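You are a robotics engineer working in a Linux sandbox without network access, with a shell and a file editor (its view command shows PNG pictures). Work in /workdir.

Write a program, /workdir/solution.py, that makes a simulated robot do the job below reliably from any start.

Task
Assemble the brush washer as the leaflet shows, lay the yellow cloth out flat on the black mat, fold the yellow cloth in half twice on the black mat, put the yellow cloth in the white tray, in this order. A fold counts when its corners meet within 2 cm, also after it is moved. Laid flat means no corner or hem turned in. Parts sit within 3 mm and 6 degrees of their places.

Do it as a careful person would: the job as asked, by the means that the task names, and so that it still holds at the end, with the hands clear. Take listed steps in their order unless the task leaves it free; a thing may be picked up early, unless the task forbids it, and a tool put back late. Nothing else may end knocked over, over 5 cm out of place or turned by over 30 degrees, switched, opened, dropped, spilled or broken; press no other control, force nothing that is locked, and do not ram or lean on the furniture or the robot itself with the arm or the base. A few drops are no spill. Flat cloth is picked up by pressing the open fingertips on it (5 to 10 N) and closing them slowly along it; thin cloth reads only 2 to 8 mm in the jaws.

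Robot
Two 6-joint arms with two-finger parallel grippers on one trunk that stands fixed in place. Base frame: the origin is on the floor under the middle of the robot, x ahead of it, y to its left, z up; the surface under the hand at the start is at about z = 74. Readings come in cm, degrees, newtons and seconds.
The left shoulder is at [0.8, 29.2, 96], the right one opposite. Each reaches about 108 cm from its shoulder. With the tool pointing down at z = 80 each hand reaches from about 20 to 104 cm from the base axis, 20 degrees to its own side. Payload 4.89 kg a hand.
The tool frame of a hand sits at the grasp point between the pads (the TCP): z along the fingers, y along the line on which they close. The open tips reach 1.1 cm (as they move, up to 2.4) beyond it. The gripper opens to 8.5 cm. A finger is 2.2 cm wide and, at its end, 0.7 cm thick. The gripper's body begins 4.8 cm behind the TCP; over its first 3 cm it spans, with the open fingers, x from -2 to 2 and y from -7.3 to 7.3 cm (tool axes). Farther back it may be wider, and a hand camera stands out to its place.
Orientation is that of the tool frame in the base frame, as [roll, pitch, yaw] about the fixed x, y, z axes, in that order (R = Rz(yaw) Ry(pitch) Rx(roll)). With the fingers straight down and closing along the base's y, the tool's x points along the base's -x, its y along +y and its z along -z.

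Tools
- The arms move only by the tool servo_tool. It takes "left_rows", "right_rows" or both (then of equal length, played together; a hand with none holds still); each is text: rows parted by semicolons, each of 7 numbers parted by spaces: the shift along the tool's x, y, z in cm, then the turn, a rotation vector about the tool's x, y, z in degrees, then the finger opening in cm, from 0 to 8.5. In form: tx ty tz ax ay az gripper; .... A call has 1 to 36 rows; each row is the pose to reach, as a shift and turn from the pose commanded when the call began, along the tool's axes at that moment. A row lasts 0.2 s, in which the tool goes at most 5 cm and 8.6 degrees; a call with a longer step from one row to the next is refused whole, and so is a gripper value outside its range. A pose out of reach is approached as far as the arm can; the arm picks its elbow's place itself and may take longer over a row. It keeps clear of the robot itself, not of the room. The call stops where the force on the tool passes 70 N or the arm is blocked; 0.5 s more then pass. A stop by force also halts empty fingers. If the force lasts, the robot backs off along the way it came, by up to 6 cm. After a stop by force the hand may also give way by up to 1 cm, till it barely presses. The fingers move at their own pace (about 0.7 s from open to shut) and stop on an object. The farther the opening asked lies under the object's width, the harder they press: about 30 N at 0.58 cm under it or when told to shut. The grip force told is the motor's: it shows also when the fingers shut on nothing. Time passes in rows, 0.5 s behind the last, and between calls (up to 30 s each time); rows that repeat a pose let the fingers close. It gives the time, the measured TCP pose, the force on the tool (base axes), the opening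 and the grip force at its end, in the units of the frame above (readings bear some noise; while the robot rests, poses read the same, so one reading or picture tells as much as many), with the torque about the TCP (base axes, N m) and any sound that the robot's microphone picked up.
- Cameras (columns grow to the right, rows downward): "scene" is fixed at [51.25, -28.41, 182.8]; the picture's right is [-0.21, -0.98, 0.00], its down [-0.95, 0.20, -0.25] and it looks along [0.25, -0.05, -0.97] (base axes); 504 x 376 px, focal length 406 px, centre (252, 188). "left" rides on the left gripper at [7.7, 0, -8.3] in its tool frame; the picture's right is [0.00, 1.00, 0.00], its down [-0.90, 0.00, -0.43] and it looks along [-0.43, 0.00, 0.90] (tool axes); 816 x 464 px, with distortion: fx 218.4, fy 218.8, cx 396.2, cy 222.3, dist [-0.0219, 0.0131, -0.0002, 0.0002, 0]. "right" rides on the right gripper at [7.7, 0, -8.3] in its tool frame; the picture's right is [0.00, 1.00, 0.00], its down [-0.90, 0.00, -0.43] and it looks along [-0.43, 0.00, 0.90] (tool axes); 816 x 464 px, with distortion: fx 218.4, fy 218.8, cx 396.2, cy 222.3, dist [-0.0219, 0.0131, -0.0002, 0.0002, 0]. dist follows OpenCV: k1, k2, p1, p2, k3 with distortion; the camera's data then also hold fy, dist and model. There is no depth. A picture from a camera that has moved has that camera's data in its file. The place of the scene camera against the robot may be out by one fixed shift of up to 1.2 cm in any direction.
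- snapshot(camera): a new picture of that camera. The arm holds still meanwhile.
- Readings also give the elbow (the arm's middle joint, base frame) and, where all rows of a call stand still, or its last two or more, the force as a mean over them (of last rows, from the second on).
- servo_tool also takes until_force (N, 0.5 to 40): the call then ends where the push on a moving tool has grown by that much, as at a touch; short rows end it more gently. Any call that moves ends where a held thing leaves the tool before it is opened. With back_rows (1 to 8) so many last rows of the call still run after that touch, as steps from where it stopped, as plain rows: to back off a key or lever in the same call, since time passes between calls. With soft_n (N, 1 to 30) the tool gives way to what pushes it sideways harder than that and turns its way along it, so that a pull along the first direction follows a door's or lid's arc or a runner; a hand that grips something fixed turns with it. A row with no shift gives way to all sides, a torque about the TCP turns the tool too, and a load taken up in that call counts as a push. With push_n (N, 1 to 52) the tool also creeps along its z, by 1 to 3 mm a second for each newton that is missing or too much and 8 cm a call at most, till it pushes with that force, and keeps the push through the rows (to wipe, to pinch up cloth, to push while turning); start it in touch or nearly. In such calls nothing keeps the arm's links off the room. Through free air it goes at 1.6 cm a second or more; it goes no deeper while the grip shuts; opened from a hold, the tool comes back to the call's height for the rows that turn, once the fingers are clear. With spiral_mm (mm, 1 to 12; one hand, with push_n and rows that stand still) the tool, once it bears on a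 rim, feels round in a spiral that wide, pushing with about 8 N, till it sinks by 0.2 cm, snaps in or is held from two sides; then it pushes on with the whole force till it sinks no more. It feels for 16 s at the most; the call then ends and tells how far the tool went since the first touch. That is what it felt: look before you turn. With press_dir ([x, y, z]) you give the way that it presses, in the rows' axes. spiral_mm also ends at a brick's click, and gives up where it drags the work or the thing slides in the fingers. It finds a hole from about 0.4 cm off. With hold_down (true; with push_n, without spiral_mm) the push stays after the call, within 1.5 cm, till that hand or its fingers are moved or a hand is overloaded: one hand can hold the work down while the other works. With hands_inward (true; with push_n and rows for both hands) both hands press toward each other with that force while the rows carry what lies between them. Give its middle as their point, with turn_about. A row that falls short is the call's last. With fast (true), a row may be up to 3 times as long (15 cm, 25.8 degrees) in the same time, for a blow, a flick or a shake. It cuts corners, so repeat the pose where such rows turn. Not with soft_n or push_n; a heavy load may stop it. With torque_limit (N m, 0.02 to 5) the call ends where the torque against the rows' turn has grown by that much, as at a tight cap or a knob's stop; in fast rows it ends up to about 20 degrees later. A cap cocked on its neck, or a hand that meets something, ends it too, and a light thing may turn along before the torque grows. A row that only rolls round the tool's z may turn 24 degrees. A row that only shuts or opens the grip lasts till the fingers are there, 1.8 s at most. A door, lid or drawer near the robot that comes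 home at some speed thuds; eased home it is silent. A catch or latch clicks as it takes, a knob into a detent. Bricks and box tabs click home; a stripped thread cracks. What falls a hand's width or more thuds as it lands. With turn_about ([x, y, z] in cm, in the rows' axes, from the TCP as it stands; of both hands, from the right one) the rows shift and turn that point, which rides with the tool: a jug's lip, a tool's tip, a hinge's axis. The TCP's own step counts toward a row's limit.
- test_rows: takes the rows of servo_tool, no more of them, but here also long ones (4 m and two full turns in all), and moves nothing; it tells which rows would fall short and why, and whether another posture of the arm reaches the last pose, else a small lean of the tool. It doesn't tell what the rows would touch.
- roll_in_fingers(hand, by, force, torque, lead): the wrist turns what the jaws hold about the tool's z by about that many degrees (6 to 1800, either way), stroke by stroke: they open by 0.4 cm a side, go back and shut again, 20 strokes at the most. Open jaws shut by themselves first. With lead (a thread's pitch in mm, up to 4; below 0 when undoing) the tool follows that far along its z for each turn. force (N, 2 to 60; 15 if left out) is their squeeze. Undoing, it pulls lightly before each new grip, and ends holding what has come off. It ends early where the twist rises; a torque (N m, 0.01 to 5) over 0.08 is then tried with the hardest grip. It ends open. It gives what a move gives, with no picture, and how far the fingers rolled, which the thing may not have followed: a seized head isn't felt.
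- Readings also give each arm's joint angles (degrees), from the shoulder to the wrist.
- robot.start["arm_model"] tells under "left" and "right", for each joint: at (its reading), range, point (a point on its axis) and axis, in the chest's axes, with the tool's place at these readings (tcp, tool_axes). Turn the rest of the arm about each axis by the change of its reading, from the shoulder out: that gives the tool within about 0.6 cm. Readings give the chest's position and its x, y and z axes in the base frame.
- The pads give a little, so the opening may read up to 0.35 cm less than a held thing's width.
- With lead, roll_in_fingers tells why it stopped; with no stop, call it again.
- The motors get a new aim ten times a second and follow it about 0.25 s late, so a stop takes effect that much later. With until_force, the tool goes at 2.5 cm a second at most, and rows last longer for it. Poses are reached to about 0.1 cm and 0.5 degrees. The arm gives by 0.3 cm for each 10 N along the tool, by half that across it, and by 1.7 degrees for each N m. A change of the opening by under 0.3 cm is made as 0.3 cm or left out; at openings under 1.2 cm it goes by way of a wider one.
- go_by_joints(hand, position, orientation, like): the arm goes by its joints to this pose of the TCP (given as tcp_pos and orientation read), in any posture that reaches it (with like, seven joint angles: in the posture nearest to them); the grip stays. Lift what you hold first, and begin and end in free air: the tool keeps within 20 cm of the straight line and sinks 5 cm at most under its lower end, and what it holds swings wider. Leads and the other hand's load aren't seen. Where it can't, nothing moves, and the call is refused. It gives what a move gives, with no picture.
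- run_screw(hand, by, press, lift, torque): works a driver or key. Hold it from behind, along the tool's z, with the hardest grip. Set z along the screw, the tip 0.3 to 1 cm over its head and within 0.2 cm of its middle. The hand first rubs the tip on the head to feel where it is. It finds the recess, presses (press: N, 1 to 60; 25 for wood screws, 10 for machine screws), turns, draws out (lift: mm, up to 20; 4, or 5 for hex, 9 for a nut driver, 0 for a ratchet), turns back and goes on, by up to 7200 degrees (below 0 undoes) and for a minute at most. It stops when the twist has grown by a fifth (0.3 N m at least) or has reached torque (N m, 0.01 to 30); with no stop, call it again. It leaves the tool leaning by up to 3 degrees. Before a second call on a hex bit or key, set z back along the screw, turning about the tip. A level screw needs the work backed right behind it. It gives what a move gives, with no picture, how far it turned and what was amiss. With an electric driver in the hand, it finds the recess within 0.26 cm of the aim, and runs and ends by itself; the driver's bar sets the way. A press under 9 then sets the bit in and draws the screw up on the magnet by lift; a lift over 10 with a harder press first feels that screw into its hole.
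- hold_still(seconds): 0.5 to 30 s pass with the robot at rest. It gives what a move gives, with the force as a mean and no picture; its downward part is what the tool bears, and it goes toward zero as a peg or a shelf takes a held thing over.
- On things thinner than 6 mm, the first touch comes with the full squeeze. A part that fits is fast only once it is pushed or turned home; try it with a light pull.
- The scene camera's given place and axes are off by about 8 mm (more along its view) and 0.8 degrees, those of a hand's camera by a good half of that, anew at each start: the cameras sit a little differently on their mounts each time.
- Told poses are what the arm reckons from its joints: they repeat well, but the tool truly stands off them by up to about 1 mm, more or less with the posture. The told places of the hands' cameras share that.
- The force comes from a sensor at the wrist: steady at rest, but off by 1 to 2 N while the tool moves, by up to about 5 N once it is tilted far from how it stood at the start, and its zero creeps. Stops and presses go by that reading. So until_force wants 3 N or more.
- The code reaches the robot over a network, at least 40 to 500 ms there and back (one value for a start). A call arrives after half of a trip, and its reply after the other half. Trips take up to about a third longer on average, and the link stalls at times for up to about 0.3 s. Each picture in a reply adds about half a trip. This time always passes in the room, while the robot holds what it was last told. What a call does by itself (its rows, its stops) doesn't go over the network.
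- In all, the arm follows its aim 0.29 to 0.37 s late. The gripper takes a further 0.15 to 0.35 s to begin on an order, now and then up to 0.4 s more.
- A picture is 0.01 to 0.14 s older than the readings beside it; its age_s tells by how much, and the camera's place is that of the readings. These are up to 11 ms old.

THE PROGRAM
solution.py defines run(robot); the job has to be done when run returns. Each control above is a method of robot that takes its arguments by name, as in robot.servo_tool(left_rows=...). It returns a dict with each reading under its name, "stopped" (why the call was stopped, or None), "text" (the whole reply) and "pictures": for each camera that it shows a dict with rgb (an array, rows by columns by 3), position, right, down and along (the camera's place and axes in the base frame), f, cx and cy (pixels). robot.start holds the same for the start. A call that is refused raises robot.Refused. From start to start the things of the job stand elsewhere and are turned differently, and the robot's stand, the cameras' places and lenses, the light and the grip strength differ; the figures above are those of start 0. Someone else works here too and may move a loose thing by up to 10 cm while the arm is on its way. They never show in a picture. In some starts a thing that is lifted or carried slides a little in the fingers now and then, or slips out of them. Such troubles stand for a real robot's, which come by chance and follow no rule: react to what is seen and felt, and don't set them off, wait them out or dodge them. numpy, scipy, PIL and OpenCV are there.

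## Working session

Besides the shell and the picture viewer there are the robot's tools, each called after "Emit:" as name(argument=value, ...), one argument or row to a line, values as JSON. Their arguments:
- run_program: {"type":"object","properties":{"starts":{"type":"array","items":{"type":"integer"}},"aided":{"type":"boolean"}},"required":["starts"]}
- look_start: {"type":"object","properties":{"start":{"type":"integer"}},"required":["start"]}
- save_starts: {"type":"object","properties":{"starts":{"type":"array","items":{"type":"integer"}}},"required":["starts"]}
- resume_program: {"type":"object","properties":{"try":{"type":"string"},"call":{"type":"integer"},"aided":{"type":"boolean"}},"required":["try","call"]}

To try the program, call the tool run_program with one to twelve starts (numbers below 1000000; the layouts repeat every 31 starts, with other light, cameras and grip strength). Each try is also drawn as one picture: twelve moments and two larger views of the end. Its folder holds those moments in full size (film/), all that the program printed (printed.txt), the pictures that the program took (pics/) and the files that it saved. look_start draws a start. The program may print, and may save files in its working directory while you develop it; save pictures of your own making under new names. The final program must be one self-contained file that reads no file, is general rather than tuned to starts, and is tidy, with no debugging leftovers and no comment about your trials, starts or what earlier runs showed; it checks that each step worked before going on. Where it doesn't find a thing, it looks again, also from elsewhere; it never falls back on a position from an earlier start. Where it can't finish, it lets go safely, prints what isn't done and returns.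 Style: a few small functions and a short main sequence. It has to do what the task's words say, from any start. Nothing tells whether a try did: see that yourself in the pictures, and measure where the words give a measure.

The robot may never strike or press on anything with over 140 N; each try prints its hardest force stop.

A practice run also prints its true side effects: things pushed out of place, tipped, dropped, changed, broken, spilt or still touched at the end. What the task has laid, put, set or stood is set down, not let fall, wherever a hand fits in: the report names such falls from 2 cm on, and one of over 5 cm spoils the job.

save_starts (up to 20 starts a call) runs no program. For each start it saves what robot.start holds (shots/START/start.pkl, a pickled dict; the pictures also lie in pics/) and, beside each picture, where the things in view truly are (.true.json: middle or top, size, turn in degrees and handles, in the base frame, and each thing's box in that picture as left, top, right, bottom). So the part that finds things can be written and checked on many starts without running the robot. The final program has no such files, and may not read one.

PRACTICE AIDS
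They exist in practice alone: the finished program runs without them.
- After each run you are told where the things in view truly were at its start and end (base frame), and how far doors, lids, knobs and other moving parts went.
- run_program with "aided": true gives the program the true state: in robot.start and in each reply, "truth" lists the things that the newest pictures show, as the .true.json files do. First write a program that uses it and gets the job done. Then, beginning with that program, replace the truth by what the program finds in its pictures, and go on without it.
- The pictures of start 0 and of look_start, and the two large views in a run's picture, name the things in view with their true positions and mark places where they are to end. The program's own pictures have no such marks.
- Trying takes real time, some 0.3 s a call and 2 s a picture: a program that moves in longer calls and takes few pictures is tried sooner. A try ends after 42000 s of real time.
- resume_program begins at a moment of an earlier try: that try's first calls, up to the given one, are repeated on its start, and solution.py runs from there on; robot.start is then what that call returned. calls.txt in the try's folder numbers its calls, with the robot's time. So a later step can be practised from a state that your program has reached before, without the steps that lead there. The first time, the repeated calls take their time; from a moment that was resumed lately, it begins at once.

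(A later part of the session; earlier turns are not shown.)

Emit:
run_program(
  starts=[126,127,128,129,131,134,136,138,142,146,148,152],
)

```text
start 126: the program ran to its end; ended at 704 s after 277 calls; force stops 0; side effects: none; picture: runs/039_start126/film.png
truly, at the start (base frame, cm): brush washer base middle [77.4, -1.0, 75.1], turned 80.0 degrees; rinsing tank middle [97.3, 5.1, 76.2], turned -111.0 degrees; scrubbing plate middle [90.2, -3.6, 76.9], turned -139.0 degrees; notched brush rest middle [63.1, 2.0, 76.0], turned 159.0 degrees; yellow cloth middle [76.8, -36.0, 76.1], its own corners [[78.8, -34.5, 74.3], [85.7, -38.9, 74.3], [68.5, -42.4, 74.3], [68.2, -25.2, 74.4]], 28% lying open; black mat top [78.8, -32.7, 74.2], turned -90.0 degrees; white tray top [81.1, -69.1, 74.4], turned -96.0 degrees
truly, at the end (base frame, cm): brush washer base middle [74.0, 4.3, 75.1], turned 90.0 degrees; rinsing tank middle [74.1, 2.3, 77.2], turned -90.0 degrees; scrubbing plate middle [74.1, 2.2, 78.3], turned -90.0 degrees; notched brush rest middle [74.0, 7.6, 77.2], turned 90.0 degrees; yellow cloth middle [80.8, -68.9, 74.8], its own corners [[87.4, -61.6, 74.9], [86.8, -61.7, 76.1], [86.7, -61.3, 75.9], [86.4, -62.1, 75.4]], 26% lying open; black mat top [78.8, -32.7, 74.2], turned -90.0 degrees; white tray top [81.1, -69.1, 74.4], turned -96.0 degrees; white tray middle [81.1, -69.1, 75.0], turned -96.0 degrees
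truly, parts that move: top black chest of drawers black drawer slides from 0 (shut) to 343 (open) mm: 0 at the start, 0 to 0 on the way, 0 at the end

start 127: the program ran to its end; ended at 598 s after 260 calls; force stops 0; side effects: none; picture: runs/039_start127/film.png
truly, at the start (base frame, cm): brush washer base middle [79.3, -4.2, 75.1], turned 172.0 degrees; rinsing tank middle [77.7, 6.8, 76.2], turned 46.0 degrees; scrubbing plate middle [96.3, -2.1, 76.9], turned -111.0 degrees; notched brush rest middle [63.7, -6.1, 76.0], turned 18.0 degrees; yellow cloth middle [75.8, -39.8, 75.8], its own corners [[77.2, -36.4, 74.3], [82.3, -41.8, 74.3], [69.0, -48.9, 74.3], [64.2, -30.6, 74.3]], 29% lying open; black mat top [78.8, -32.7, 74.2], turned -90.0 degrees; white tray top [77.0, -70.5, 74.4], turned -90.0 degrees; white tray middle [77.0, -70.5, 75.0], turned -90.0 degrees
truly, at the end (base frame, cm): brush washer base middle [64.9, 4.3, 75.1], turned -180.0 degrees; rinsing tank middle [66.9, 4.3, 77.2], turned 90.0 degrees; scrubbing plate middle [67.0, 4.2, 78.3], turned 180.0 degrees; notched brush rest middle [61.6, 4.3, 77.2], turned 0.0 degrees; yellow cloth middle [76.6, -70.9, 74.8], its own corners [[83.0, -63.5, 74.6], [82.9, -63.7, 75.5], [82.7, -63.3, 75.0], [82.4, -63.2, 74.6]], 26% lying open; black mat top [78.8, -32.7, 74.2], turned -90.0 degrees; white tray top [77.0, -70.5, 74.4], turned -90.0 degrees; white tray middle [77.0, -70.5, 75.0], turned -90.0 degrees
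truly, parts that move: top black chest of drawers black drawer slides from 0 (shut) to 343 (open) mm: 0 at the start, 0 to 0 on the way, 0 at the end
Trying again: the plate has moved

start 128: the program ran to its end; ended at 551 s after 241 calls; force stops 0; side effects: none; picture: runs/039_start128/film.png
truly, at the start (base frame, cm): brush washer base middle [95.9, -5.4, 75.1], turned 36.0 degrees; rinsing tank middle [74.0, -1.4, 76.2], turned 67.0 degrees; scrubbing plate middle [89.9, 7.4, 76.9], turned -108.0 degrees; notched brush rest middle [61.6, 4.5, 76.0], turned 134.0 degrees; yellow cloth middle [77.4, -35.5, 75.9], its own corners [[77.7, -32.4, 74.3], [82.9, -37.8, 74.3], [68.5, -41.6, 74.3], [68.2, -24.4, 74.4]], 31% lying open; black mat top [78.8, -32.7, 74.2], turned -90.0 degrees; white tray top [81.1, -68.4, 74.4], turned -83.0 degrees; white tray middle [81.1, -68.4, 75.0], turned -83.0 degrees
truly, at the end (base frame, cm): brush washer base middle [76.7, 8.3, 75.1], turned 0.0 degrees; rinsing tank middle [74.7, 8.2, 77.2], turned 90.0 degrees; scrubbing plate middle [74.8, 8.2, 78.3], turned -180.0 degrees; notched brush rest middle [80.0, 8.3, 77.2], turned -179.0 degrees; yellow cloth middle [80.8, -68.1, 74.7], its own corners [[85.9, -60.3, 74.5], [86.1, -60.2, 75.3], [85.6, -60.2, 74.9], [85.5, -60.2, 74.6]], 26% lying open; black mat top [78.8, -32.7, 74.2], turned -90.0 degrees; white tray top [81.1, -68.4, 74.4], turned -83.0 degrees; white tray middle [81.1, -68.4, 75.0], turned -83.0 degrees
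truly, parts that move: top black chest of drawers black drawer slides from 0 (shut) to 343 (open) mm: 0 at the start, 0 to 0 on the way, 0 at the end
Trying again: stopped in row 10 (right hand): the held thing left the tool; the commanded pose is now the measured one

start 129: the program ran to its end; ended at 655 s after 266 calls; force stops 0; side effects: none; picture: runs/039_start129/film.png
truly, at the start (base frame, cm): brush washer base middle [75.8, 0.3, 75.1], turned -98.0 degrees; rinsing tank middle [90.1, -5.8, 76.2], turned 172.0 degrees; scrubbing plate middle [86.3, 2.5, 76.9], turned 32.0 degrees; notched brush rest middle [67.0, -9.0, 76.0], turned 32.0 degrees; yellow cloth middle [79.9, -30.8, 76.1], its own corners [[78.8, -29.0, 74.4], [85.9, -30.5, 74.3], [75.7, -41.0, 74.3], [66.5, -25.4, 74.3]], 32% lying open; black mat top [78.8, -32.7, 74.2], turned -90.0 degrees; white tray top [70.3, -69.5, 74.4], turned -90.0 degrees; white tray middle [70.3, -69.5, 75.0], turned -90.0 degrees
truly, at the end (base frame, cm): brush washer base middle [71.0, 4.2, 75.1], turned -90.0 degrees; rinsing tank middle [71.0, 6.3, 77.2], turned 180.0 degrees; scrubbing plate middle [71.1, 6.3, 78.3], turned 91.0 degrees; notched brush rest middle [71.0, 0.9, 77.2], turned 90.0 degrees; yellow cloth middle [71.2, -70.2, 74.9], its own corners [[78.6, -63.5, 74.5], [77.8, -63.8, 75.8], [77.4, -62.9, 75.8], [77.1, -64.0, 75.3]], 26% lying open; black mat top [78.8, -32.7, 74.2], turned -90.0 degrees; white tray top [70.3, -69.5, 74.4], turned -90.0 degrees; white tray middle [70.3, -69.5, 75.0], turned -90.0 degrees

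start 131: the program ran to its end; ended at 548 s after 241 calls; force stops 0; side effects: none; picture: runs/039_start131/film.png
truly, at the start (base frame, cm): brush washer base middle [70.2, 6.0, 75.1], turned -58.0 degrees; rinsing tank middle [71.9, -8.5, 76.3], turned 53.0 degrees; scrubbing plate middle [83.2, 10.5, 76.9], turned -110.0 degrees; notched brush rest middle [93.4, 10.0, 76.0], turned 156.0 degrees; yellow cloth middle [77.8, -33.6, 75.7], its own corners [[80.1, -30.9, 74.3], [82.9, -37.5, 74.3], [67.6, -39.9, 74.3], [69.0, -22.3, 74.5]], 30% lying open; black mat top [78.8, -32.7, 74.2], turned -90.0 degrees; white tray top [84.0, -69.4, 74.4], turned -96.0 degrees; white tray middle [84.0, -69.4, 75.0], turned -96.0 degrees
truly, at the end (base frame, cm): brush washer base middle [70.2, 6.0, 75.1], turned -58.0 degrees; rinsing tank middle [69.2, 7.6, 77.2], turned 32.0 degrees; scrubbing plate middle [69.1, 7.6, 78.3], turned -58.0 degrees; notched brush rest middle [72.0, 3.1, 77.2], turned 122.0 degrees; yellow cloth middle [83.1, -69.1, 74.8], its own corners [[89.8, -62.3, 74.5], [89.8, -62.3, 75.5], [89.5, -62.0, 74.7], [89.4, -61.9, 74.5]], 26% lying open; black mat top [78.8, -32.7, 74.2], turned -90.0 degrees; white tray top [84.0, -69.4, 74.4], turned -96.0 degrees; white tray middle [84.0, -69.4, 75.0], turned -96.0 degrees
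truly, parts that move: top black chest of drawers black drawer slides from 0 (shut) to 343 (open) mm: 0 at the start, 0 to 0 on the way, 0 at the end; bottom right small parts cabinet drawer slides from 0 (shut) to 125 (open) mm: 0 at the start, 0 to 0 on the way, 0 at the end; third right small parts cabinet drawer slides from 0 (shut) to 125 (open) mm: 0 at the start, 0 to 0 on the way, 0 at the end; second black chest of drawers black drawer slides from 0 (shut) to 343 (open) mm: 0 at the start, 0 to 0 on the way, 0 at the end

start 134: the program ran to its end; ended at 1580 s after 672 calls; force stops 0; side effects: none; picture: runs/039_start134/film.png
truly, at the start (base frame, cm): brush washer base middle [65.8, -6.0, 75.1], turned 90.0 degrees; rinsing tank middle [83.0, -2.3, 76.2], turned -106.0 degrees; scrubbing plate middle [95.2, 4.9, 76.9], turned -68.0 degrees; notched brush rest middle [75.8, 8.2, 76.0], turned 83.0 degrees; yellow cloth middle [77.4, -27.8, 76.1], its own corners [[77.7, -25.7, 74.3], [85.7, -29.8, 74.3], [71.3, -37.2, 74.3], [67.0, -18.4, 74.3]], 31% lying open; black mat top [78.8, -32.7, 74.2], turned -90.0 degrees; white tray top [82.2, -67.7, 74.4], turned -87.0 degrees
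truly, at the end (base frame, cm): brush washer base middle [64.6, 4.4, 75.1], turned 90.0 degrees; rinsing tank middle [64.7, 2.4, 77.2], turned -90.0 degrees; scrubbing plate middle [64.7, 2.4, 78.3], turned -90.0 degrees; notched brush rest middle [64.7, 7.6, 77.2], turned 90.0 degrees; yellow cloth middle [82.5, -67.8, 74.8], its own corners [[88.5, -60.8, 74.5], [89.1, -61.5, 74.5], [88.7, -60.9, 75.2], [88.0, -60.6, 75.2]], 26% lying open; black mat top [78.8, -32.7, 74.2], turned -90.0 degrees; white tray top [82.2, -67.7, 74.4], turned -87.0 degrees; white tray middle [82.2, -67.7, 75.0], turned -87.0 degrees
truly, parts that move: top black chest of drawers black drawer slides from 0 (shut) to 343 (open) mm: 0 at the start, 0 to 0 on the way, 0 at the end
Trying again: the fingers did not catch both hems in one crease
The fold is not neat; the cloth is opened again.
Trying again: stopped in row 8 (left hand): the held thing left the tool; the commanded pose is now the measured one
Trying again: the right hand cannot reach [ 96. -15.  77.]
Trying again: the right hand cannot reach [ 96. -15.  77.]
Trying again: the right hand cannot reach [ 96. -15.  77.]

start 136: the program ran to its end; ended at 1021 s after 322 calls; force stops 0; side effects: none; picture: runs/039_start136/film.png
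truly, at the start (base frame, cm): brush washer base middle [93.7, 2.5, 75.1], turned 41.0 degrees; rinsing tank middle [90.6, -9.9, 76.3], turned 65.0 degrees; scrubbing plate middle [75.7, 1.2, 76.9], turned -109.0 degrees; notched brush rest middle [70.2, -7.9, 76.0], turned -113.0 degrees; yellow cloth middle [82.4, -30.2, 75.9], its own corners [[82.5, -29.1, 74.3], [88.1, -33.1, 74.3], [73.4, -36.7, 74.3], [71.9, -20.5, 74.4]], 27% lying open; black mat top [78.8, -32.7, 74.2], turned -90.0 degrees; white tray top [80.5, -69.0, 74.4], turned -95.0 degrees
truly, at the end (base frame, cm): brush washer base middle [68.0, 8.5, 75.1], turned 45.0 degrees; rinsing tank middle [66.6, 7.1, 77.2], turned 45.0 degrees; scrubbing plate middle [66.7, 7.1, 78.3], turned -135.0 degrees; notched brush rest middle [70.3, 10.9, 77.2], turned -135.0 degrees; yellow cloth middle [80.3, -33.1, 74.5], its own corners [[90.0, -15.2, 74.9], [62.9, -24.7, 75.3], [74.4, -51.2, 75.2], [90.7, -44.1, 75.6]], 84% lying open; black mat top [78.8, -32.7, 74.2], turned -90.0 degrees; white tray top [80.5, -69.0, 74.4], turned -95.0 degrees; white tray middle [80.5, -69.0, 75.0], turned -95.0 degrees
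ll short of its pose
Trying again: a hand fell short of its pose
Trying again: a hand fell short of its pose
Trying again: a hand fell short of its pose
Trying again: a hand fell short of its pose
Trying again: a hand fell short of its pose
Trying again: a hand fell short of its pose
Trying again: a hand fell short of its pose
Trying again: a hand fell short of its pose
Trying again: a hand fell short of its pose
Trying again: a hand fell short of its pose
Trying again: a hand fell short of its pose
Trying again: a hand fell short of its pose
Trying again: a hand fell short of its pose
Trying again: a hand fell short of its pose
Trying again: a hand fell short of its pose
Trying again: a hand fell short of its pose
Trying again: a hand fell short of its pose
Trying again: a hand fell short of its pose
Trying again: a hand fell short of its pose
Trying again: a hand fell short of its pose
Trying again: a hand fell short of its pose
Trying again: a hand fell short of its pose
Trying again: a hand fell short of its pose
Trying again: a hand fell short of its pose
Trying again: a hand fell short of its pose
Trying again: a hand fell short of its pose
Trying again: a hand fell short of its pose
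Trying again: a hand fell short of its pose
Trying again: a hand fell short of its pose
Trying again: a hand fell short of its pose
Trying again: a hand fell short of its pose
Trying again: a hand fell short of its pose
Trying again: a hand fell short of its pose
Trying again: a hand fell short of its pose
Trying again: a hand fell short of its pose
Trying again: a hand fell short of its pose
Trying again: a hand fell short of its pose
Trying again: a hand fell short of its pose
Trying again: a hand fell short of its pose
Trying again: a hand fell short of its pose
Trying again: a hand fell short of its pose
Trying again: a hand fell short of its pose
Trying again: a hand fell short of its pose
Trying again: a hand fell short of its pose
Trying again: a hand fell short of its pose
Trying again: a hand fell short of its pose
Trying again: a hand fell short of its pose
Trying again: a hand fell short of its pose
Trying again: a hand fell short of its pose
Trying again: a hand fell short of its pose
Trying again: a hand fell short of its pose
Trying again: a hand fell short of its pose
Trying again: a hand fell short of its pose
Trying again: a hand fell short of its pose
Trying again: a hand fell short of its pose
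The job is not done: the cloth is not laid flat and folded

start 138: the program ran to its end; ended at 1220 s after 503 calls; force stops 0; side effects: none; picture: runs/039_start138/film.png
truly, at the start (base frame, cm): brush washer base middle [65.7, -6.8, 75.1], turned 150.0 degrees; rinsing tank middle [89.3, -8.2, 76.2], turned -153.0 degrees; scrubbing plate middle [80.8, -13.7, 76.9], turned 180.0 degrees; notched brush rest middle [91.4, 0.2, 76.0], turned 134.0 degrees; yellow cloth middle [81.9, -36.6, 75.6], its own corners [[83.5, -34.8, 74.3], [87.0, -41.1, 74.3], [71.2, -40.3, 74.3], [75.9, -23.7, 74.4]], 29% lying open; black mat top [78.8, -37.7, 74.2], turned -90.0 degrees; white tray top [72.1, -73.2, 74.4], turned -90.0 degrees; grey paint bottle cap middle [74.1, 80.5, 84.5], turned -84.0 degrees; sepia wash bottle cap middle [76.2, 77.3, 82.2], turned -89.0 degrees; sepia wash bottle middle [76.2, 77.3, 79.4], turned -89.0 degrees; grey paint bottle middle [74.1, 80.5, 80.5], turned -84.0 degrees; thin dark resin sliver middle [65.3, 81.7, 76.1], turned -60.0 degrees; green paintbrush middle [58.5, 84.8, 76.3], turned -62.0 degrees; black paint bottle cap middle [71.5, 86.9, 82.3], turned 94.0 degrees; black paint bottle middle [71.5, 86.9, 79.4], turned 94.0 degrees; yellow flat paintbrush middle [76.7, 82.1, 76.5], turned 156.0 degrees
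truly, at the end (base frame, cm): brush washer base middle [71.1, -0.3, 75.1], turned 135.0 degrees; rinsing tank middle [72.4, -1.7, 77.2], turned -135.0 degrees; scrubbing plate middle [72.4, -1.7, 78.3], turned 135.0 degrees; notched brush rest middle [68.7, 2.0, 77.2], turned 135.0 degrees; yellow cloth middle [72.4, -73.1, 74.8], its own corners [[78.7, -66.5, 75.0], [78.2, -65.6, 74.7], [78.6, -66.0, 74.5], [79.3, -66.5, 74.6]], 26% lying open; black mat top [78.8, -37.7, 74.2], turned -90.0 degrees; white tray top [72.1, -73.2, 74.4], turned -90.0 degrees; white tray middle [72.1, -73.2, 75.0], turned -90.0 degrees
truly, parts that move: top black chest of drawers black drawer slides from 0 (shut) to 343 (open) mm: 0 at the start, 0 to 0 on the way, 0 at the end
Trying again: the fingers did not catch every layer
Trying again: the fingers did not catch both hems in one crease
The fold is not neat; the cloth is opened again.

start 142: the program ran to its end; ended at 870 s after 399 calls; force stops 0; side effects: none; picture: runs/039_start142/film.png
truly, at the start (base frame, cm): brush washer base middle [86.1, 6.9, 75.1], turned -153.0 degrees; rinsing tank middle [71.7, -4.5, 76.2], turned -163.0 degrees; scrubbing plate middle [87.7, -6.8, 76.9], turned -150.0 degrees; notched brush rest middle [81.2, -3.9, 76.0], turned 16.0 degrees; yellow cloth middle [75.2, -36.1, 76.0], its own corners [[77.8, -33.7, 74.3], [81.9, -40.2, 74.3], [66.1, -41.5, 74.3], [67.8, -24.1, 74.4]], 26% lying open; black mat top [78.8, -32.7, 74.2], turned -90.0 degrees; white tray top [81.7, -67.8, 74.4], turned -87.0 degrees
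truly, at the end (base frame, cm): brush washer base middle [70.8, 8.3, 75.1], turned -136.0 degrees; rinsing tank middle [72.2, 9.8, 77.2], turned -136.0 degrees; scrubbing plate middle [72.2, 9.9, 78.3], turned -135.0 degrees; notched brush rest middle [68.4, 6.1, 77.2], turned 45.0 degrees; yellow cloth middle [83.1, -68.1, 74.8], its own corners [[90.1, -62.2, 75.6], [89.7, -61.2, 75.0], [89.7, -61.3, 74.8], [90.1, -61.9, 74.8]], 25% lying open; black mat top [78.8, -32.7, 74.2], turned -90.0 degrees; white tray top [81.7, -67.8, 74.4], turned -87.0 degrees; white tray middle [81.7, -67.8, 75.0], turned -87.0 degrees
truly, parts that move: top black chest of drawers black drawer slides from 0 (shut) to 343 (open) mm: 0 at the start, 0 to 0 on the way, 0 at the end
Trying again: the tank was not gripped

start 146: the program ran to its end; ended at 553 s after 240 calls; force stops 0; side effects: none; picture: runs/039_start146/film.png
truly, at the start (base frame, cm): brush washer base middle [82.8, -0.9, 75.1], turned -155.0 degrees; rinsing tank middle [85.5, -12.8, 76.2], turned -91.0 degrees; scrubbing plate middle [69.6, 0.7, 76.9], turned 19.0 degrees; notched brush rest middle [93.9, -12.6, 76.0], turned 176.0 degrees; yellow cloth middle [80.5, -39.3, 75.9], its own corners [[82.9, -36.7, 74.3], [86.6, -42.9, 74.3], [70.8, -41.3, 74.3], [73.8, -26.7, 74.5]], 29% lying open; black mat top [78.8, -37.7, 74.2], turned -90.0 degrees; white tray top [83.6, -74.7, 74.4], turned -86.0 degrees
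truly, at the end (base frame, cm): brush washer base middle [82.8, -0.8, 75.1], turned -156.0 degrees; rinsing tank middle [84.6, -0.1, 77.2], turned -66.0 degrees; scrubbing plate middle [84.6, -0.1, 78.3], turned 24.0 degrees; notched brush rest middle [79.8, -2.2, 77.2], turned -156.0 degrees; yellow cloth middle [83.3, -75.3, 74.8], its own corners [[88.7, -68.0, 74.5], [88.5, -67.7, 75.2], [88.0, -67.7, 75.2], [88.3, -67.7, 74.5]], 25% lying open; black mat top [78.8, -37.7, 74.2], turned -90.0 degrees; white tray top [83.6, -74.7, 74.4], turned -86.0 degrees; white tray middle [83.6, -74.7, 75.0], turned -86.0 degrees

start 148: the program ran to its end; ended at 2188 s after 815 calls; force stops 0; side effects: none; picture: runs/039_start148/film.png
truly, at the start (base frame, cm): brush washer base middle [62.8, -8.1, 75.1], turned -179.0 degrees; rinsing tank middle [79.1, -2.5, 76.2], turned -82.0 degrees; scrubbing plate middle [69.9, 11.1, 76.9], turned 108.0 degrees; notched brush rest middle [69.4, 0.4, 76.0], turned 97.0 degrees; yellow cloth middle [79.3, -35.6, 76.0], its own corners [[78.9, -32.8, 74.6], [84.4, -36.6, 74.3], [73.1, -44.7, 74.3], [66.3, -28.5, 74.4]], 33% lying open; black mat top [78.8, -32.7, 74.2], turned -90.0 degrees; white tray top [81.8, -70.2, 74.4], turned -83.0 degrees
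truly, at the end (base frame, cm): brush washer base middle [79.3, 4.1, 75.1], turned 175.0 degrees; rinsing tank middle [81.3, 4.0, 77.2], turned -95.0 degrees; scrubbing plate middle [80.5, 2.6, 82.3], turned 173.0 degrees; notched brush rest middle [69.2, 0.4, 76.1], turned 98.0 degrees; yellow cloth middle [79.3, -35.6, 76.0], its own corners [[78.9, -32.8, 74.6], [84.4, -36.6, 74.3], [73.1, -44.7, 74.3], [66.3, -28.5, 74.4]], 33% lying open; black mat top [78.8, -32.7, 74.2], turned -90.0 degrees; white tray top [81.8, -70.2, 74.4], turned -83.0 degrees; white tray middle [81.8, -70.2, 75.0], turned -83.0 degrees
Trying again: stopped in row 17 (left hand): the held thing left the tool; the commanded pose is now the measured one
Trying again: the tank has moved
Trying again: stopped in row 1 (left hand): the held thing left the tool; the commanded pose is now the measured one
Trying again: the plate was not found
Trying again: the plate was not found
Trying again: the plate was not found
Trying again: the plate was not found
Trying again: the plate was not found
Trying again: the plate was not found
Trying again: the plate was not found
Trying again: the plate was not found
Trying again: the plate was not found
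Trying again: the plate was not found
Trying again: the plate was not found
Trying again: the plate was not found
Trying again: the plate was not found
Trying again: the plate was not found
Trying again: the plate was not found
Trying again: the plate was not found
Trying again: the plate was not found
Trying again: the plate was not found
Trying again: the plate was not found
Trying again: the plate was not found
Trying again: the plate was not found
Trying again: the plate was not found
Trying again: the plate was not found
Trying again: the plate was not found
Trying again: the plate was not found
Trying again: the plate was not found
The job is not done: the brush washer is not fully assembled, and the cloth has not been begun

start 152: the program ran to its end; ended at 592 s after 245 calls; force stops 0; side effects: none; picture: runs/039_start152/film.png
truly, at the start (base frame, cm): brush washer base middle [77.1, -8.4, 75.2], turned -106.0 degrees; rinsing tank middle [67.3, 9.5, 76.2], turned -83.0 degrees; scrubbing plate middle [83.7, 4.1, 76.9], turned 8.0 degrees; notched brush rest middle [60.2, -1.6, 76.0], turned -125.0 degrees; yellow cloth middle [78.9, -39.8, 75.8], its own corners [[79.7, -36.4, 74.3], [84.6, -42.3, 74.3], [69.9, -47.0, 74.3], [69.5, -28.8, 74.4]], 32% lying open; black mat top [78.8, -32.7, 74.2], turned -90.0 degrees; white tray top [78.5, -68.9, 74.4], turned -103.0 degrees
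truly, at the end (base frame, cm): brush washer base middle [70.7, 0.3, 75.1], turned -135.0 degrees; rinsing tank middle [72.1, 1.7, 77.2], turned -45.0 degrees; scrubbing plate middle [72.1, 1.7, 78.3], turned 45.0 degrees; notched brush rest middle [68.4, -2.0, 77.2], turned -135.0 degrees; yellow cloth middle [77.9, -68.4, 74.9], its own corners [[85.3, -62.1, 74.5], [85.0, -62.2, 75.3], [85.0, -61.8, 74.9], [84.8, -61.8, 74.5]], 26% lying open; black mat top [78.8, -32.7, 74.2], turned -90.0 degrees; white tray top [78.5, -68.9, 74.4], turned -103.0 degrees; white tray middle [78.5, -68.9, 75.0], turned -103.0 degrees
```

```bash
cd /workdir && ls runs | tail -14 && ls runs/039_start148 && cat runs/039_start136/printed.txt | sort | uniq -c && sed -n 1,400p src/30_assembly.py
```

```text
037_start9
038_start1
039_start126
039_start127
039_start128
039_start129
039_start131
039_start134
039_start136
039_start138
039_start142
039_start146
039_start148
039_start152
calls.txt
film
film.png
pics
printed.txt
solution.py
      1 The job is not done: the cloth is not laid flat and folded
     57 Trying again: a hand fell short of its pose


# ---------------------------------------------------------------- assembling the washer

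SEATS = {TANK: ((-2.0, 0, 1.0), 1.2), PLATE: ((-2.0, 0, 1.3), 4.1), REST: ((3.33, 0, 1.0), 1.2)}
GRIPS = {BASE: [((0, 0, 1.0), 90, 6.8), ((3.1, 0, 2.3), 0, 4.8)],
         TANK: [((0, 0, 2.9), 90, 5.4), ((0, 0, 2.9), 0, 5.4)],
         PLATE: [((0, 0, 4.8), 90, 1.6), ((0, 0, 4.8), 0, 0.6)],
         REST: [((0, 0, 3.1), 0, 1.4), ((0, 0, 2.8), 90, 5.4)]}
SURE, IN_SEAT = 0.57, 0.47
HOVER = 2.0
WIDEST = {PLATE: 2.1}  # fingers that open wider on letting go can jam inside the tank


def hand_balls(pose):
    """Centres and radii of balls that fill the fingers (the first twelve), the gripper, the camera and the wrist."""
    half, sides = pose.opening / 2, (-1, 1)
    end = FINGER - 0.018 * pose.opening ** 2
    balls = [(0.75 * x, y * (half + 0.35), end - z, 0.35) for x in sides for y in sides for z in (0.35, 1.7, 3.2)]
    balls += [(0, y * (half + 1.2), end - 5, 1.3) for y in sides] + [(0, y * (half / 2 + 3.2), -6.8, 2) for y in sides]
    balls = np.array(balls + [(0, 0, -6.8, 2), (0, 0, -12, 4.2), (7.7, 0, -9.3, 2.8), (0, 0, -24.2, 12)])
    return pose.tcp + pose.rotation.apply(balls[:, :3]), balls[:, 3]


def outline(part, position, rotation):
    return position + rotation.apply(part.edges)


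def carrying(thing, pose, goal):
    """The pose in which a hand that has the thing at `pose` has it at the goal."""
    turn = goal[2] * thing[2].inv()
    return Pose.of(goal[1] + turn.apply(pose.tcp - thing[1]), turn * pose.rotation, pose.opening)


def carried(thing, pose, then):
    """Where a thing held at `pose` is once the hand is at `then`."""
    turn = then.rotation * pose.rotation.inv()
    return thing[0], then.tcp + turn.apply(thing[1] - pose.tcp), turn * thing[2]


class Washer:
    """The washer's parts, each as (part, position, rotation), and the steps that put them together."""

    def __init__(self, rig, mat, views):
        self.rig, self.mat, self.things, self.seated, self.base_ready = rig, mat, {}, [], False
        self.last_seen, self.misses = dict.fromkeys(PARTS, mat[:2] + (0, 26)), dict.fromkeys(PARTS, 0)
        self.glances = itertools.cycle((0, 15, -15, 8, -8))
        self.low, self.high = mat[:2] + (-26, 10), mat[:2] + (21.5, 54)
        for part in (TANK, REST, BASE, PLATE):
            self.sight(part, views, self.low, self.high)

    def besides(self, part):
        return [thing for thing in self.things.values() if thing[0] is not part]

    def sight(self, part, views, low, high, find=find_part):
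        confidence, position, rotation = find(part, views, low, high, self.besides(part))
        if confidence > SURE:
            self.things[part] = (part, position, rotation)
        return confidence > SURE

    def forget(self, part):
        self.last_seen[part] = outline(*self.things.pop(part)).mean(0)[:2]

    def refit(self, thing, views, span=0.3):
        """How well the views bear out the thing's pose, and the thing in the pose that they show."""
        support, _, position, rotation = fit_edges(thing[0], views, *thing[1:], span, self.besides(thing[0]))
        return support, (thing[0], position, rotation)

    def views_of(self, place):
        """Two views of a place, from sides that differ a little from one time to the next."""
        hand = LEFT if place[1] > self.mat[1] + 33 else RIGHT
        place, turn = np.minimum(at_height(place, FREE_Z), (self.mat[0] + 10, 99, 199)), next(self.glances)
        return [self.rig.look_from(hand, place, heading + turn) for heading in ((70, 200) if hand == LEFT else (150, 280))]

    def search(self, part, near):
        """Look for a loose part, first near a place and then all over the table; how it lies takes a closer look."""
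        find = find_posture if part in POSTURES else find_part
        for place in [near[:2]] + [self.mat[:2] + offset for offset in ((-10, 32), (8, 32), (-10, 18), (8, 18), (0, 44))]:
            low, high = np.maximum(place - 15, self.low), np.minimum(place + 15, self.high)
            if self.sight(part, self.views_of(place), low, high, find) and part in POSTURES:
                self.forget(part)
                place = self.last_seen[part]
                self.sight(part, self.views_of(place), place - 4, place + 4, find)
            if part in self.things:
                return
        self.misses[part] += 1
        raise Failed(f'the {part.name} was not found')

    def seats(self, part):
        _, position, rotation = self.things[BASE]
        return [(part, position + rotation.apply(SEATS[part][0]), rotation * spin(turn))
                for turn in range(0, 360, part.symmetry)]

    def goals(self, part):
        """The part's seats; a tank that may have the plate in it has to go in with the plate the right way round."""
        if part is not TANK or PLATE in self.things:
            return self.seats(part)
        _, position, rotation = self.things[TANK]
        views, floor = self.views_of(position), position + 0.3 * UP
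        contrasts = [fit_edges(PLATE, views, floor, rotation * spin(turn), 0.15, self.besides(PLATE))[1] for turn in (0, 90)]
        return self.seats(TANK)[np.argmax(contrasts)::2]

    def free_spots(self, part, wanted, count):
        """The best places on the table with the wanted room, in easy reach; the base keeps away from the mat."""
        def cost(spot):
            room = min([gap(outline(*spot), 0, self.besides(part))]
                       + [gap(outline(*thing), 0, [spot]) for thing in self.besides(part)])
            x, y = spot[1][:2] - self.mat[:2]
            return abs(x + 9) / 12 + (part is BASE) * max(36 - y, 0) / 2 - min(room, wanted) + 9 * (room < 1.5)

        spots = sorted(((part, at_height(self.mat[:2] + (x, y), TABLE_Z), spin(turn)) for x in range(-14, 8, 3)
                        for y in range(25, 42, 4) for turn in range(0, 360, 45)), key=cost)
        limit = cost(spots[0]) + wanted / 5
        return [spot for spot in spots[:count] if cost(spot) < limit]

    def trouble(self, hand, pose, part, place):
        """How awkward a pose is for a hand that has the part at a place; furniture stands behind and to the left."""
        if not (reaches(hand, pose) and reaches(hand, pose.moved(8 * UP))):
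            return np.inf
        points, radii = hand_balls(pose)
        beside = (points[16:, :2] + radii[16:, None] > self.mat[:2] + (2, 48)).all(1)
        room = min(gap(points, radii, self.besides(part)), (points[16:, 2] - radii[16:] - 4.5 * beside).min() - TABLE_Z - 2)
        behind = (points[:-1, 0] + radii[:-1]).max() - max(self.high[0] - 3, place[0] + 3)
        return np.linalg.norm(pose.lean) / 10 + 10 * max(0.7 - room, 0) ** 2 + 30 * (room < 0) + max(behind, 0)

    def grasps(self, part):
        """The ways to grip the part as it lies, each as (rank, pose, width); misses change the favourite."""
        _, position, rotation = self.things[part]
        floor = outline(*self.things[part])[:, 2].min()
        for rank, (point, turn, width) in enumerate(GRIPS[part]):
            closing, middle = rotation.apply(unit(turn)), position + rotation.apply(point)
            tip = at_height(middle, max(middle[2] - 1.2, floor - 0.1))
            for side, lean in itertools.product((-90, 90), range(-60, 61, 4)) if abs(closing[2]) < 0.5 else ():
                ahead = unit(heading_of(closing) + side)
                pose = Pose(tip + ahead * np.radians(lean), heading_of(ahead), lean * ahead, min(width + 2, 8.5))
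                yield (rank + self.misses[part] // 2) % 2, pose, width

    def plan(self, part, goals):
        """The handiest way to take the part to one of the goals: (hand, grasp, width, goal)."""
        thing, best = self.things[part], (25, None)
        for (rank, grasp, width), hand in itertools.product(self.grasps(part), HANDS):
            cost = 2 * rank + self.trouble(hand, grasp, part, thing[1]) + arm_at(hand, grasp)[0] / 100
            for goal in goals if cost < best[0] else ():
                release = carrying(thing, grasp, goal).but(opening=width + 0.8)
                if np.linalg.norm(release.lean) > 61:
                    break
                total = cost + self.trouble(hand, release, part, goal[1]) + (goal[2] * thing[2].inv()).magnitude() / 5
                if total < best[0]:
                    best = (total, (hand, grasp, width, goal))
        if best[1] is None:
            raise Failed(f'no hand can get at the {part.name}')
        return best[1]

    def pick(self, part, hand, grasp, width):
        """Look once more from just above, then grip the part; returns it as it is held."""
        rig, before = self.rig, self.things[part]
        above = grasp.but(tip=at_height(grasp.tip, TABLE_Z + 7.5))
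        viewing = above.but(lean=above.lean / max(np.linalg.norm(above.lean) / 20, 1))
        rig.travel({hand: viewing, other(hand): PARKED[other(hand)]})
        support, (_, position, _) = self.refit(before, [rig.look(hand)])
        if support < SURE:
            raise Failed(f'the {part.name} has moved')
        shift = (position - before[1]) / 2
        rig.go({hand: above.moved(shift)})
        if rig.go({hand: grasp.moved(shift)}, until_force=8):
            raise Failed(f'the fingers met something at the {part.name}')
        rig.play({hand: [rig.pose(hand).but(opening=max(width + extra, 0)) for extra in (0.7, 0.3, -0.1, -0.7, -0.7)]})
        if not -0.35 < rig.width(hand) - width < 0.2:
            raise Failed(f'the {part.name} was not gripped')
        return part, before[1] + shift, before[2]

    def carry(self, hand, thing, goal, height):
        """Carry the thing, as low as the other parts allow, to that height over its goal; returns it there."""
        start = suited(hand, self.rig.pose(hand))
        end = suited(hand, carrying(thing, start, goal).moved(height * UP))
        obstacles = self.besides(thing[0])
        for z in np.arange(end.tip[2], end.tip[2] + 9):
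            way = [pose.but(tip=at_height(pose.tip, z)) for pose in (start, end)]
            poses = [way[0].toward(way[1], share) for share in np.linspace(0.1, 0.9, 17)]
            swept = np.vstack([outline(*carried(thing, start, pose)) for pose in poses])
            room = min(gap(swept, 0, obstacles), swept[:, 2].min() - TABLE_Z + 0.3)
            if room > HOVER - 0.3 and min(gap(*hand_balls(pose), obstacles) for pose in poses) > 0.75:
                break
        self.rig.go(*({hand: pose} for pose in way + [end]), step=2)
        return carried(thing, start, self.rig.pose(hand))

    def touch_down(self, hand, pose, drop):
        """Go to the pose and down from there till something bears; returns the height of that touch."""
        self.rig.go({hand: pose}, step=1.5)
        self.rig.go({hand: pose.moved(-drop * UP)}, step=0.3, until_force=4)
        return self.bearing_height(hand)

    def bearing_height(self, hand):
        return self.rig.pose(hand).tip[2] + 0.006 * self.rig.readings[hand + '_ft_force'][2]

    def insert(self, hand, thing, goal):
        """Feel the rim first, since the part may have slid in the fingers; then sink it by the hole's depth."""
        rig, depth = self.rig, SEATS[thing[0]][1]
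        above = carrying(thing, rig.pose(hand), goal).moved((depth + HOVER) * UP)
        rim = self.touch_down(hand, above.moved(self.things[BASE][2].apply([0.6, 0.5, 0])), HOVER + 0.9)
        if rim < above.tip[2] - HOVER - 0.5:
            raise Failed('the base is not where it was')
        rig.go({hand: rig.pose(hand).moved(0.7 * UP)})
        level = self.touch_down(hand, above.but(tip=at_height(above.tip, rim + 0.6)), depth + 1.2)
        press = dict(press_dir=above.rotation.inv().apply(-UP).round(3).tolist(), push_n=15)
        if rim - level < depth - 0.3:
            rig.play({hand: [rig.pose(hand)] * 3}, spiral_mm=4, **press)
        rig.play({hand: [rig.pose(hand)] * 4}, **press)
        if abs(rim - self.bearing_height(hand) - depth) > 0.4:
            raise Failed(f'the {thing[0].name} did not go home')

    def set_down(self, hand, thing, goal):
        thing = self.carry(hand, thing, goal, HOVER)
        self.touch_down(hand, self.rig.pose(hand), HOVER + 1.5)

    def let_go(self, hand, opening):
        self.rig.set_opening(hand, opening)
        pose = self.rig.pose(hand)
        self.rig.go({hand: pose.but(tip=at_height(pose.tip, FREE_Z))}, step=2)

    def move(self, part, plan, seat=False):
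        """Take the part to the plan's goal; a part that will not go into its seat is put back on the table."""
        rig, (hand, grasp, width, goal) = self.rig, plan
        held = None
        try:
            held, grasp = self.pick(part, hand, grasp, width), rig.pose(hand)
            if seat:
                self.insert(hand, self.carry(hand, held, goal, SEATS[part][1] + HOVER), goal)
                self.seated.append(part)
            else:
                self.set_down(hand, held, goal)
            self.things[part] = goal
        except Failed:
            del self.things[part]
            self.misses[part] += 1
            if held and rig.width(hand) > width - 0.35:
                rig.go({hand: rig.pose(hand).moved(HOVER * UP)})
                self.set_down(hand, carried(held, grasp, rig.pose(hand)), held)
            raise
        finally:
            self.last_seen[part] = rig.pose(hand).tip
            self.let_go(hand, min(width + 0.8, WIDEST.get(part, 8.5)) if held else grasp.opening)

    def stand_up(self, part):
        """Turn a toppled part upright; one that lies awkwardly is first laid elsewhere, in easier reach."""
        (_, position, rotation), spots = self.things[part], self.free_spots(part, 7, 48)
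        try:
            plan = self.plan(part, spots)
        except Failed:
            lying = spin(-heading_of(rotation.apply(UP))) * rotation
            foot = np.array([-2, 0, -lying.apply(part.edges)[:, 2].min()])
            plan = self.plan(part, [(part, p + r.apply(foot), r * lying)
                                    for _, p, r in spots if r.apply(unit(0)) @ unit(215) > 0 and apart(p, position) > 4])
        self.move(part, plan)
        self.forget(part)

    def inspect(self):
        """Look at the base, wherever it is now, and note which parts are in their seats."""
        place = self.things[BASE][1]
        views = self.views_of(place)
        support, self.things[BASE] = self.refit(self.things[BASE], views, 0.6)
        if support < SURE:
            self.relocate(place, views)
        self.things[BASE] = self.refit(self.things[BASE], views, 0.2)[1]
        while self.seated:
            self.things.pop(self.seated.pop(), None)
        for part in SEATS:
            seat = self.seats(part)[0]
            possible = part not in self.things and (part is not PLATE or TANK in self.seated)
            if possible and fit_edges(part, views, *seat[1:], 0.15, self.besides(part))[1] > IN_SEAT:
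                self.things[part] = seat
                self.seated.append(part)

    def relocate(self, place, views):
        """Find a base that has been moved, by itself or else by the tank that sits in it."""
        for part in {BASE, *self.seated} & set(self.things):
            self.forget(part)
        for _, position, turn in match_pattern(TANK, views, place - 13, place + 13, TABLE_Z + 1)[:TANK in self.seated]:
            position, rotation = fit_edges(TANK, views, position, spin(turn), 0.6)[2:]
            self.things[TANK] = (TANK, position, rotation)
            bases = [(BASE, position - r.apply(SEATS[TANK][0]), r) for r in (rotation * spin(90 * k) for k in range(4))]
            self.things[BASE] = max((self.refit(base, views) for base in bases), key=lambda fit: fit[0])[1]
        if BASE not in self.things and not self.sight(BASE, views, place - 13, place + 13):
            self.search(BASE, place)

    def next_step(self):
        """Do the next step of the leaflet, or what has to come before it; returns whether none is left."""
        if BASE not in self.things:
            self.search(BASE, self.last_seen[BASE])
        if self.base_ready:
            self.inspect()
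        loose = [part for part in SEATS if part not in self.seated]
        lost = [part for part in loose if part not in self.things and (part is loose[0] or not self.misses[part])]
        toppled = [part for part, _, rotation in self.things.values() if rotation.apply(UP)[2] < 0.5]
        if lost:
            self.search(lost[0], self.last_seen[lost[0]])
        elif toppled:
            self.stand_up(toppled[0])
        elif not self.base_ready:
            x, y = self.things[BASE][1][:2] - self.mat[:2]
            if y < 36 or x > 6:
                self.move(BASE, self.plan(BASE, self.free_spots(BASE, 3.5, 12)))
            self.base_ready = True
        elif loose:
            self.move(loose[0], self.plan(loose[0], self.goals(loose[0])), seat=True)
        return not loose

    def assemble(self):
        for _ in range(32):
            try:
                if self.next_step():
                    return
            except Failed as problem:
                print('Trying again:', problem)
        raise Failed('the brush washer is not fully assembled, and the cloth has not been begun')
```

```bash
cd /workdir && cat src/00_head.py src/15_rig.py src/90_main.py
```

```text
"""Assemble the brush washer, lay the cloth flat, fold it twice and put it in the tray.

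Lengths are in cm and angles in degrees, in the base frame; a heading is an angle about z.
"""
import contextlib
import itertools
import re

import cv2
import numpy as np
from scipy.optimize import least_squares
from scipy.spatial.transform import Rotation as Rot

LEFT, RIGHT = HANDS = ('left', 'right')
UP = np.array([0.0, 0.0, 1.0])
TABLE_Z = 74.0
MAT_Z = TABLE_Z + 0.2
MAT_SIZE = np.array([40.0, 42.0])


class Failed(Exception):
    """A step did not work out."""


def unit(heading):
    return np.array([np.cos(np.radians(heading)), np.sin(np.radians(heading)), 0.0])


def heading_of(v):
    return np.degrees(np.arctan2(v[1], v[0]))


def wrap(angle, period=360):
    return (angle + period / 2) % period - period / 2


def spin(heading):
    return Rot.from_euler('z', heading, degrees=True)


def at_height(p, z):
    return np.array([p[0], p[1], z], float)


def apart(a, b):
    return np.hypot(a[0] - b[0], a[1] - b[1])


# ---------------------------------------------------------------- moving the hands

SHOULDER = {LEFT: np.array([6.0, 42.0, 96.0]), RIGHT: np.array([6.0, -42.0, 96.0])}
FINGER = 2.37
FULL_STRETCH, FULL_ROLL = 80.0, 170.0
FREE_Z = TABLE_Z + 12


def tilt(lean):
    return Rot.from_rotvec([lean[1], -lean[0], 0], degrees=True)


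class Pose:
    """A hand's pose: where its shut fingertips are, the heading of its camera's side, and its opening.

    `lean` is a level vector, in degrees, toward which the fingers are tipped from straight down.
    """

    def __init__(self, tip, heading, lean=(0, 0, 0), opening=0.0):
        self.tip, self.heading, self.lean, self.opening = np.array(tip, float), heading, np.array(lean, float), opening
        self.rotation = tilt(self.lean) * Rot.from_euler('xz', [180, heading], degrees=True)
        x, _, z = self.rotation.as_matrix().T
        self.tcp = self.tip - FINGER * z + 1.1 * abs(x[2]) * UP

    @staticmethod
    def of(tcp, rotation, opening):
        x, _, z = rotation.as_matrix().T
        lean = np.degrees(np.arccos(np.clip(-z[2], -1, 1))) * unit(heading_of(z))
        return Pose(tcp + FINGER * z - 1.1 * abs(x[2]) * UP, heading_of(tilt(lean).inv().apply(x)), lean, opening)

    def but(self, **changes):
        return Pose(**{**{k: getattr(self, k) for k in ('tip', 'heading', 'lean', 'opening')}, **changes})

    def moved(self, shift):
        return self.but(tip=self.tip + shift)

    def backed(self, distance):
        return self.moved(self.rotation.apply([0, 0, -distance]))

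    def toward(self, goal, share):
        mixed = (getattr(self, k) * (1 - share) + getattr(goal, k) * share for k in ('tip', 'heading', 'lean'))
        return Pose(*mixed, goal.opening)


def arm_at(hand, pose):
    """How far the arm is stretched, how far its wrist is rolled, and the camera's heading with no roll."""
    x, _, z = pose.rotation.as_matrix().T
    wrist = pose.tcp - 24.2 * z - SHOULDER[hand]
    swing = heading_of(wrist) + np.degrees(np.arcsin(13.4 / np.hypot(*wrist[:2]))) * (1 if hand == LEFT else -1)
    link = np.cross(z, unit(swing + 90))
    link /= np.linalg.norm(link)
    forearm = wrist - 10 * link
    return np.hypot(forearm @ unit(swing), forearm[2]), heading_of([-x @ link, np.cross(link, x) @ z]), swing + 180


def reaches(hand, pose):
    stretch, roll, _ = arm_at(hand, pose)
    return stretch < FULL_STRETCH and abs(roll) < FULL_ROLL


def suited(hand, pose, toward=None, spare=0):
    """The pose leaned outward as far as the reach asks, with its heading counted as the wrist rolls."""
    toward = heading_of(pose.tip - SHOULDER[hand]) if toward is None else toward
    for extra in range(50):
        leaned = pose.but(lean=pose.lean + extra * unit(toward))
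        stretch, roll, home = arm_at(hand, leaned)
        if stretch + spare < FULL_STRETCH + 0.6:
            return leaned.but(heading=home + roll + wrap(pose.heading - home - roll))
    raise Failed(f'the {hand} hand cannot reach {pose.tip.round()}')


def other(hand):
    return LEFT if hand == RIGHT else RIGHT


class Rig:
    """The robot, with its latest readings and what is known about its cameras."""

    def __init__(self, robot):
        self.robot, self.readings = robot, robot.start
        self.mounts = {hand: np.zeros(9) for hand in HANDS}
        self.opening = {hand: float(np.clip(self.width(hand), 0, 8.5)) for hand in HANDS}

    def width(self, hand):
        return self.readings[hand + '_grip_width']

    def wrench(self, hand):
        return np.array([self.readings[hand + '_ft_force'], self.readings[hand + '_moment']])

    def pose(self, hand):
        rotation = Rot.from_euler('xyz', self.readings[hand + '_orientation'], degrees=True)
        return Pose.of(self.readings[hand + '_tcp_pos'] + self.mounts[hand][6:], rotation, self.opening[hand])

    def look(self, hand):
        return View(self.robot.snapshot(camera=hand)['pictures'][hand], self.mounts[hand])

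    def play(self, rows, **options):
        """One call through a list of poses for each hand; returns why it was stopped, if it was."""
        for hand, poses in rows.items():
            now = self.pose(hand)
            back = now.rotation.inv()
            numbers = [(*back.apply(p.tcp - now.tcp), *(back * p.rotation).as_rotvec(degrees=True), p.opening)
                       for p in poses]
            options[hand + '_rows'] = ';'.join(' '.join(f'{n:.3f}' for n in row) for row in numbers)
        try:
            self.readings = self.robot.servo_tool(**options)
        except self.robot.Refused as refusal:
            raise Failed(f'a move was refused: {refusal}')
        self.opening.update({hand: poses[-1].opening for hand, poses in rows.items()})
        return self.readings['stopped']

    def go(self, *ways, step=4.5, settle=0, **options):
        """Go through the ways, each a pose for every hand that moves; returns whether an awaited touch came."""
        last = {hand: suited(hand, self.pose(hand)) for hand in ways[0]}
        rows = []
        for way in ways:
            goal = {hand: suited(hand, way[hand]) for hand in last}
            turn = max(abs(goal[h].heading - last[h].heading) + np.linalg.norm(goal[h].lean - last[h].lean) for h in last)
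            shift = max(np.linalg.norm(goal[h].tip - last[h].tip) for h in last)
            count = int(max(turn / 8, shift / step)) + 1
            rows += [{h: last[h].toward(goal[h], (k + 1) / count) for h in last} for k in range(count)]
            last = goal
        rows += [last] * settle
        for first in range(0, len(rows), 36):
            part, widths = rows[first:first + 36], {hand: self.width(hand) for hand in last}
            stopped = self.play({hand: [row[hand] for row in part] for hand in last}, **options) or ''
            if 'as much as was asked' in stopped:
                return True
            if 'left the tool' in stopped and all(self.width(h) > min(widths[h] - 0.15, 7) for h in last):
                rest = rows[first + int(re.search(r'row (\d+)', stopped)[1]):]
                return bool(rest) and self.go(*rest, step=step, **options)
            if stopped or max(np.linalg.norm(self.pose(h).tip - part[-1][h].tip) for h in last) > 1.5:
                raise Failed(stopped or 'a hand fell short of its pose')
        return False

    def travel(self, goals):
        """Rise, cross over above everything on the table, and come to rest at the goals."""
        now = {hand: self.pose(hand) for hand in goals}
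        high = [{h: pose.but(tip=at_height(pose.tip, max(pose.tip[2], FREE_Z))) for h, pose in way.items()}
                for way in (now, goals)]
        self.go(*high, goals, settle=2)

    def look_from(self, hand, tip, heading, lean=(0, 0, 0)):
        self.travel({hand: Pose(tip, heading, lean, 8.5), other(hand): PARKED[other(hand)]})
        return self.look(hand)

    def set_opening(self, hand, opening):
        self.play({hand: [self.pose(hand).but(opening=opening)] * 2})


PARKED = {LEFT: Pose((52, 38, 98), 160, opening=8.5), RIGHT: Pose((60, -55, 98), 190, opening=8.5)}


def survey(rig):
    """Find the mat and set both cameras against it; returns the mat and the views of the parts beside it."""
    for place in ((79, -33, 100), (72, -20, 108), (72, -48, 108)):
        views = [rig.look_from(RIGHT, place, 180)]
        mat = find_mat(views[0])
        if mat is not None:
            break
    else:
        raise Failed('the black mat was not found')
    stops = [(RIGHT, -6, -6, 18, 100), (RIGHT, -4, 8, 23, 310), (RIGHT, -8, 26, 13, 190), (RIGHT, -8, 30, 15, 270),
             (RIGHT, 7, 30, 17, 250), (LEFT, 6, 34, 16, 90), (LEFT, -9, 34, 15, 90), (LEFT, -10, 28, 21, 20),
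             (LEFT, -10, 20, 13, 110), (LEFT, -8, 26, 24, 190)]
    views += [rig.look_from(hand, (mat[0] + x, mat[1] + y, TABLE_Z + z), heading) for hand, x, y, z, heading in stops]
    return calibrate(views, rig.mounts, mat), views[4:8]


def run(robot):
    rig = Rig(robot)
    try:
        mat, views = survey(rig)
        Washer(rig, mat, views).assemble()
        Cloth(rig, mat).fold_and_stow()
    except Failed as problem:
        print('The job is not done:', problem)
    with contextlib.suppress(Failed):
        rig.travel(PARKED)
```

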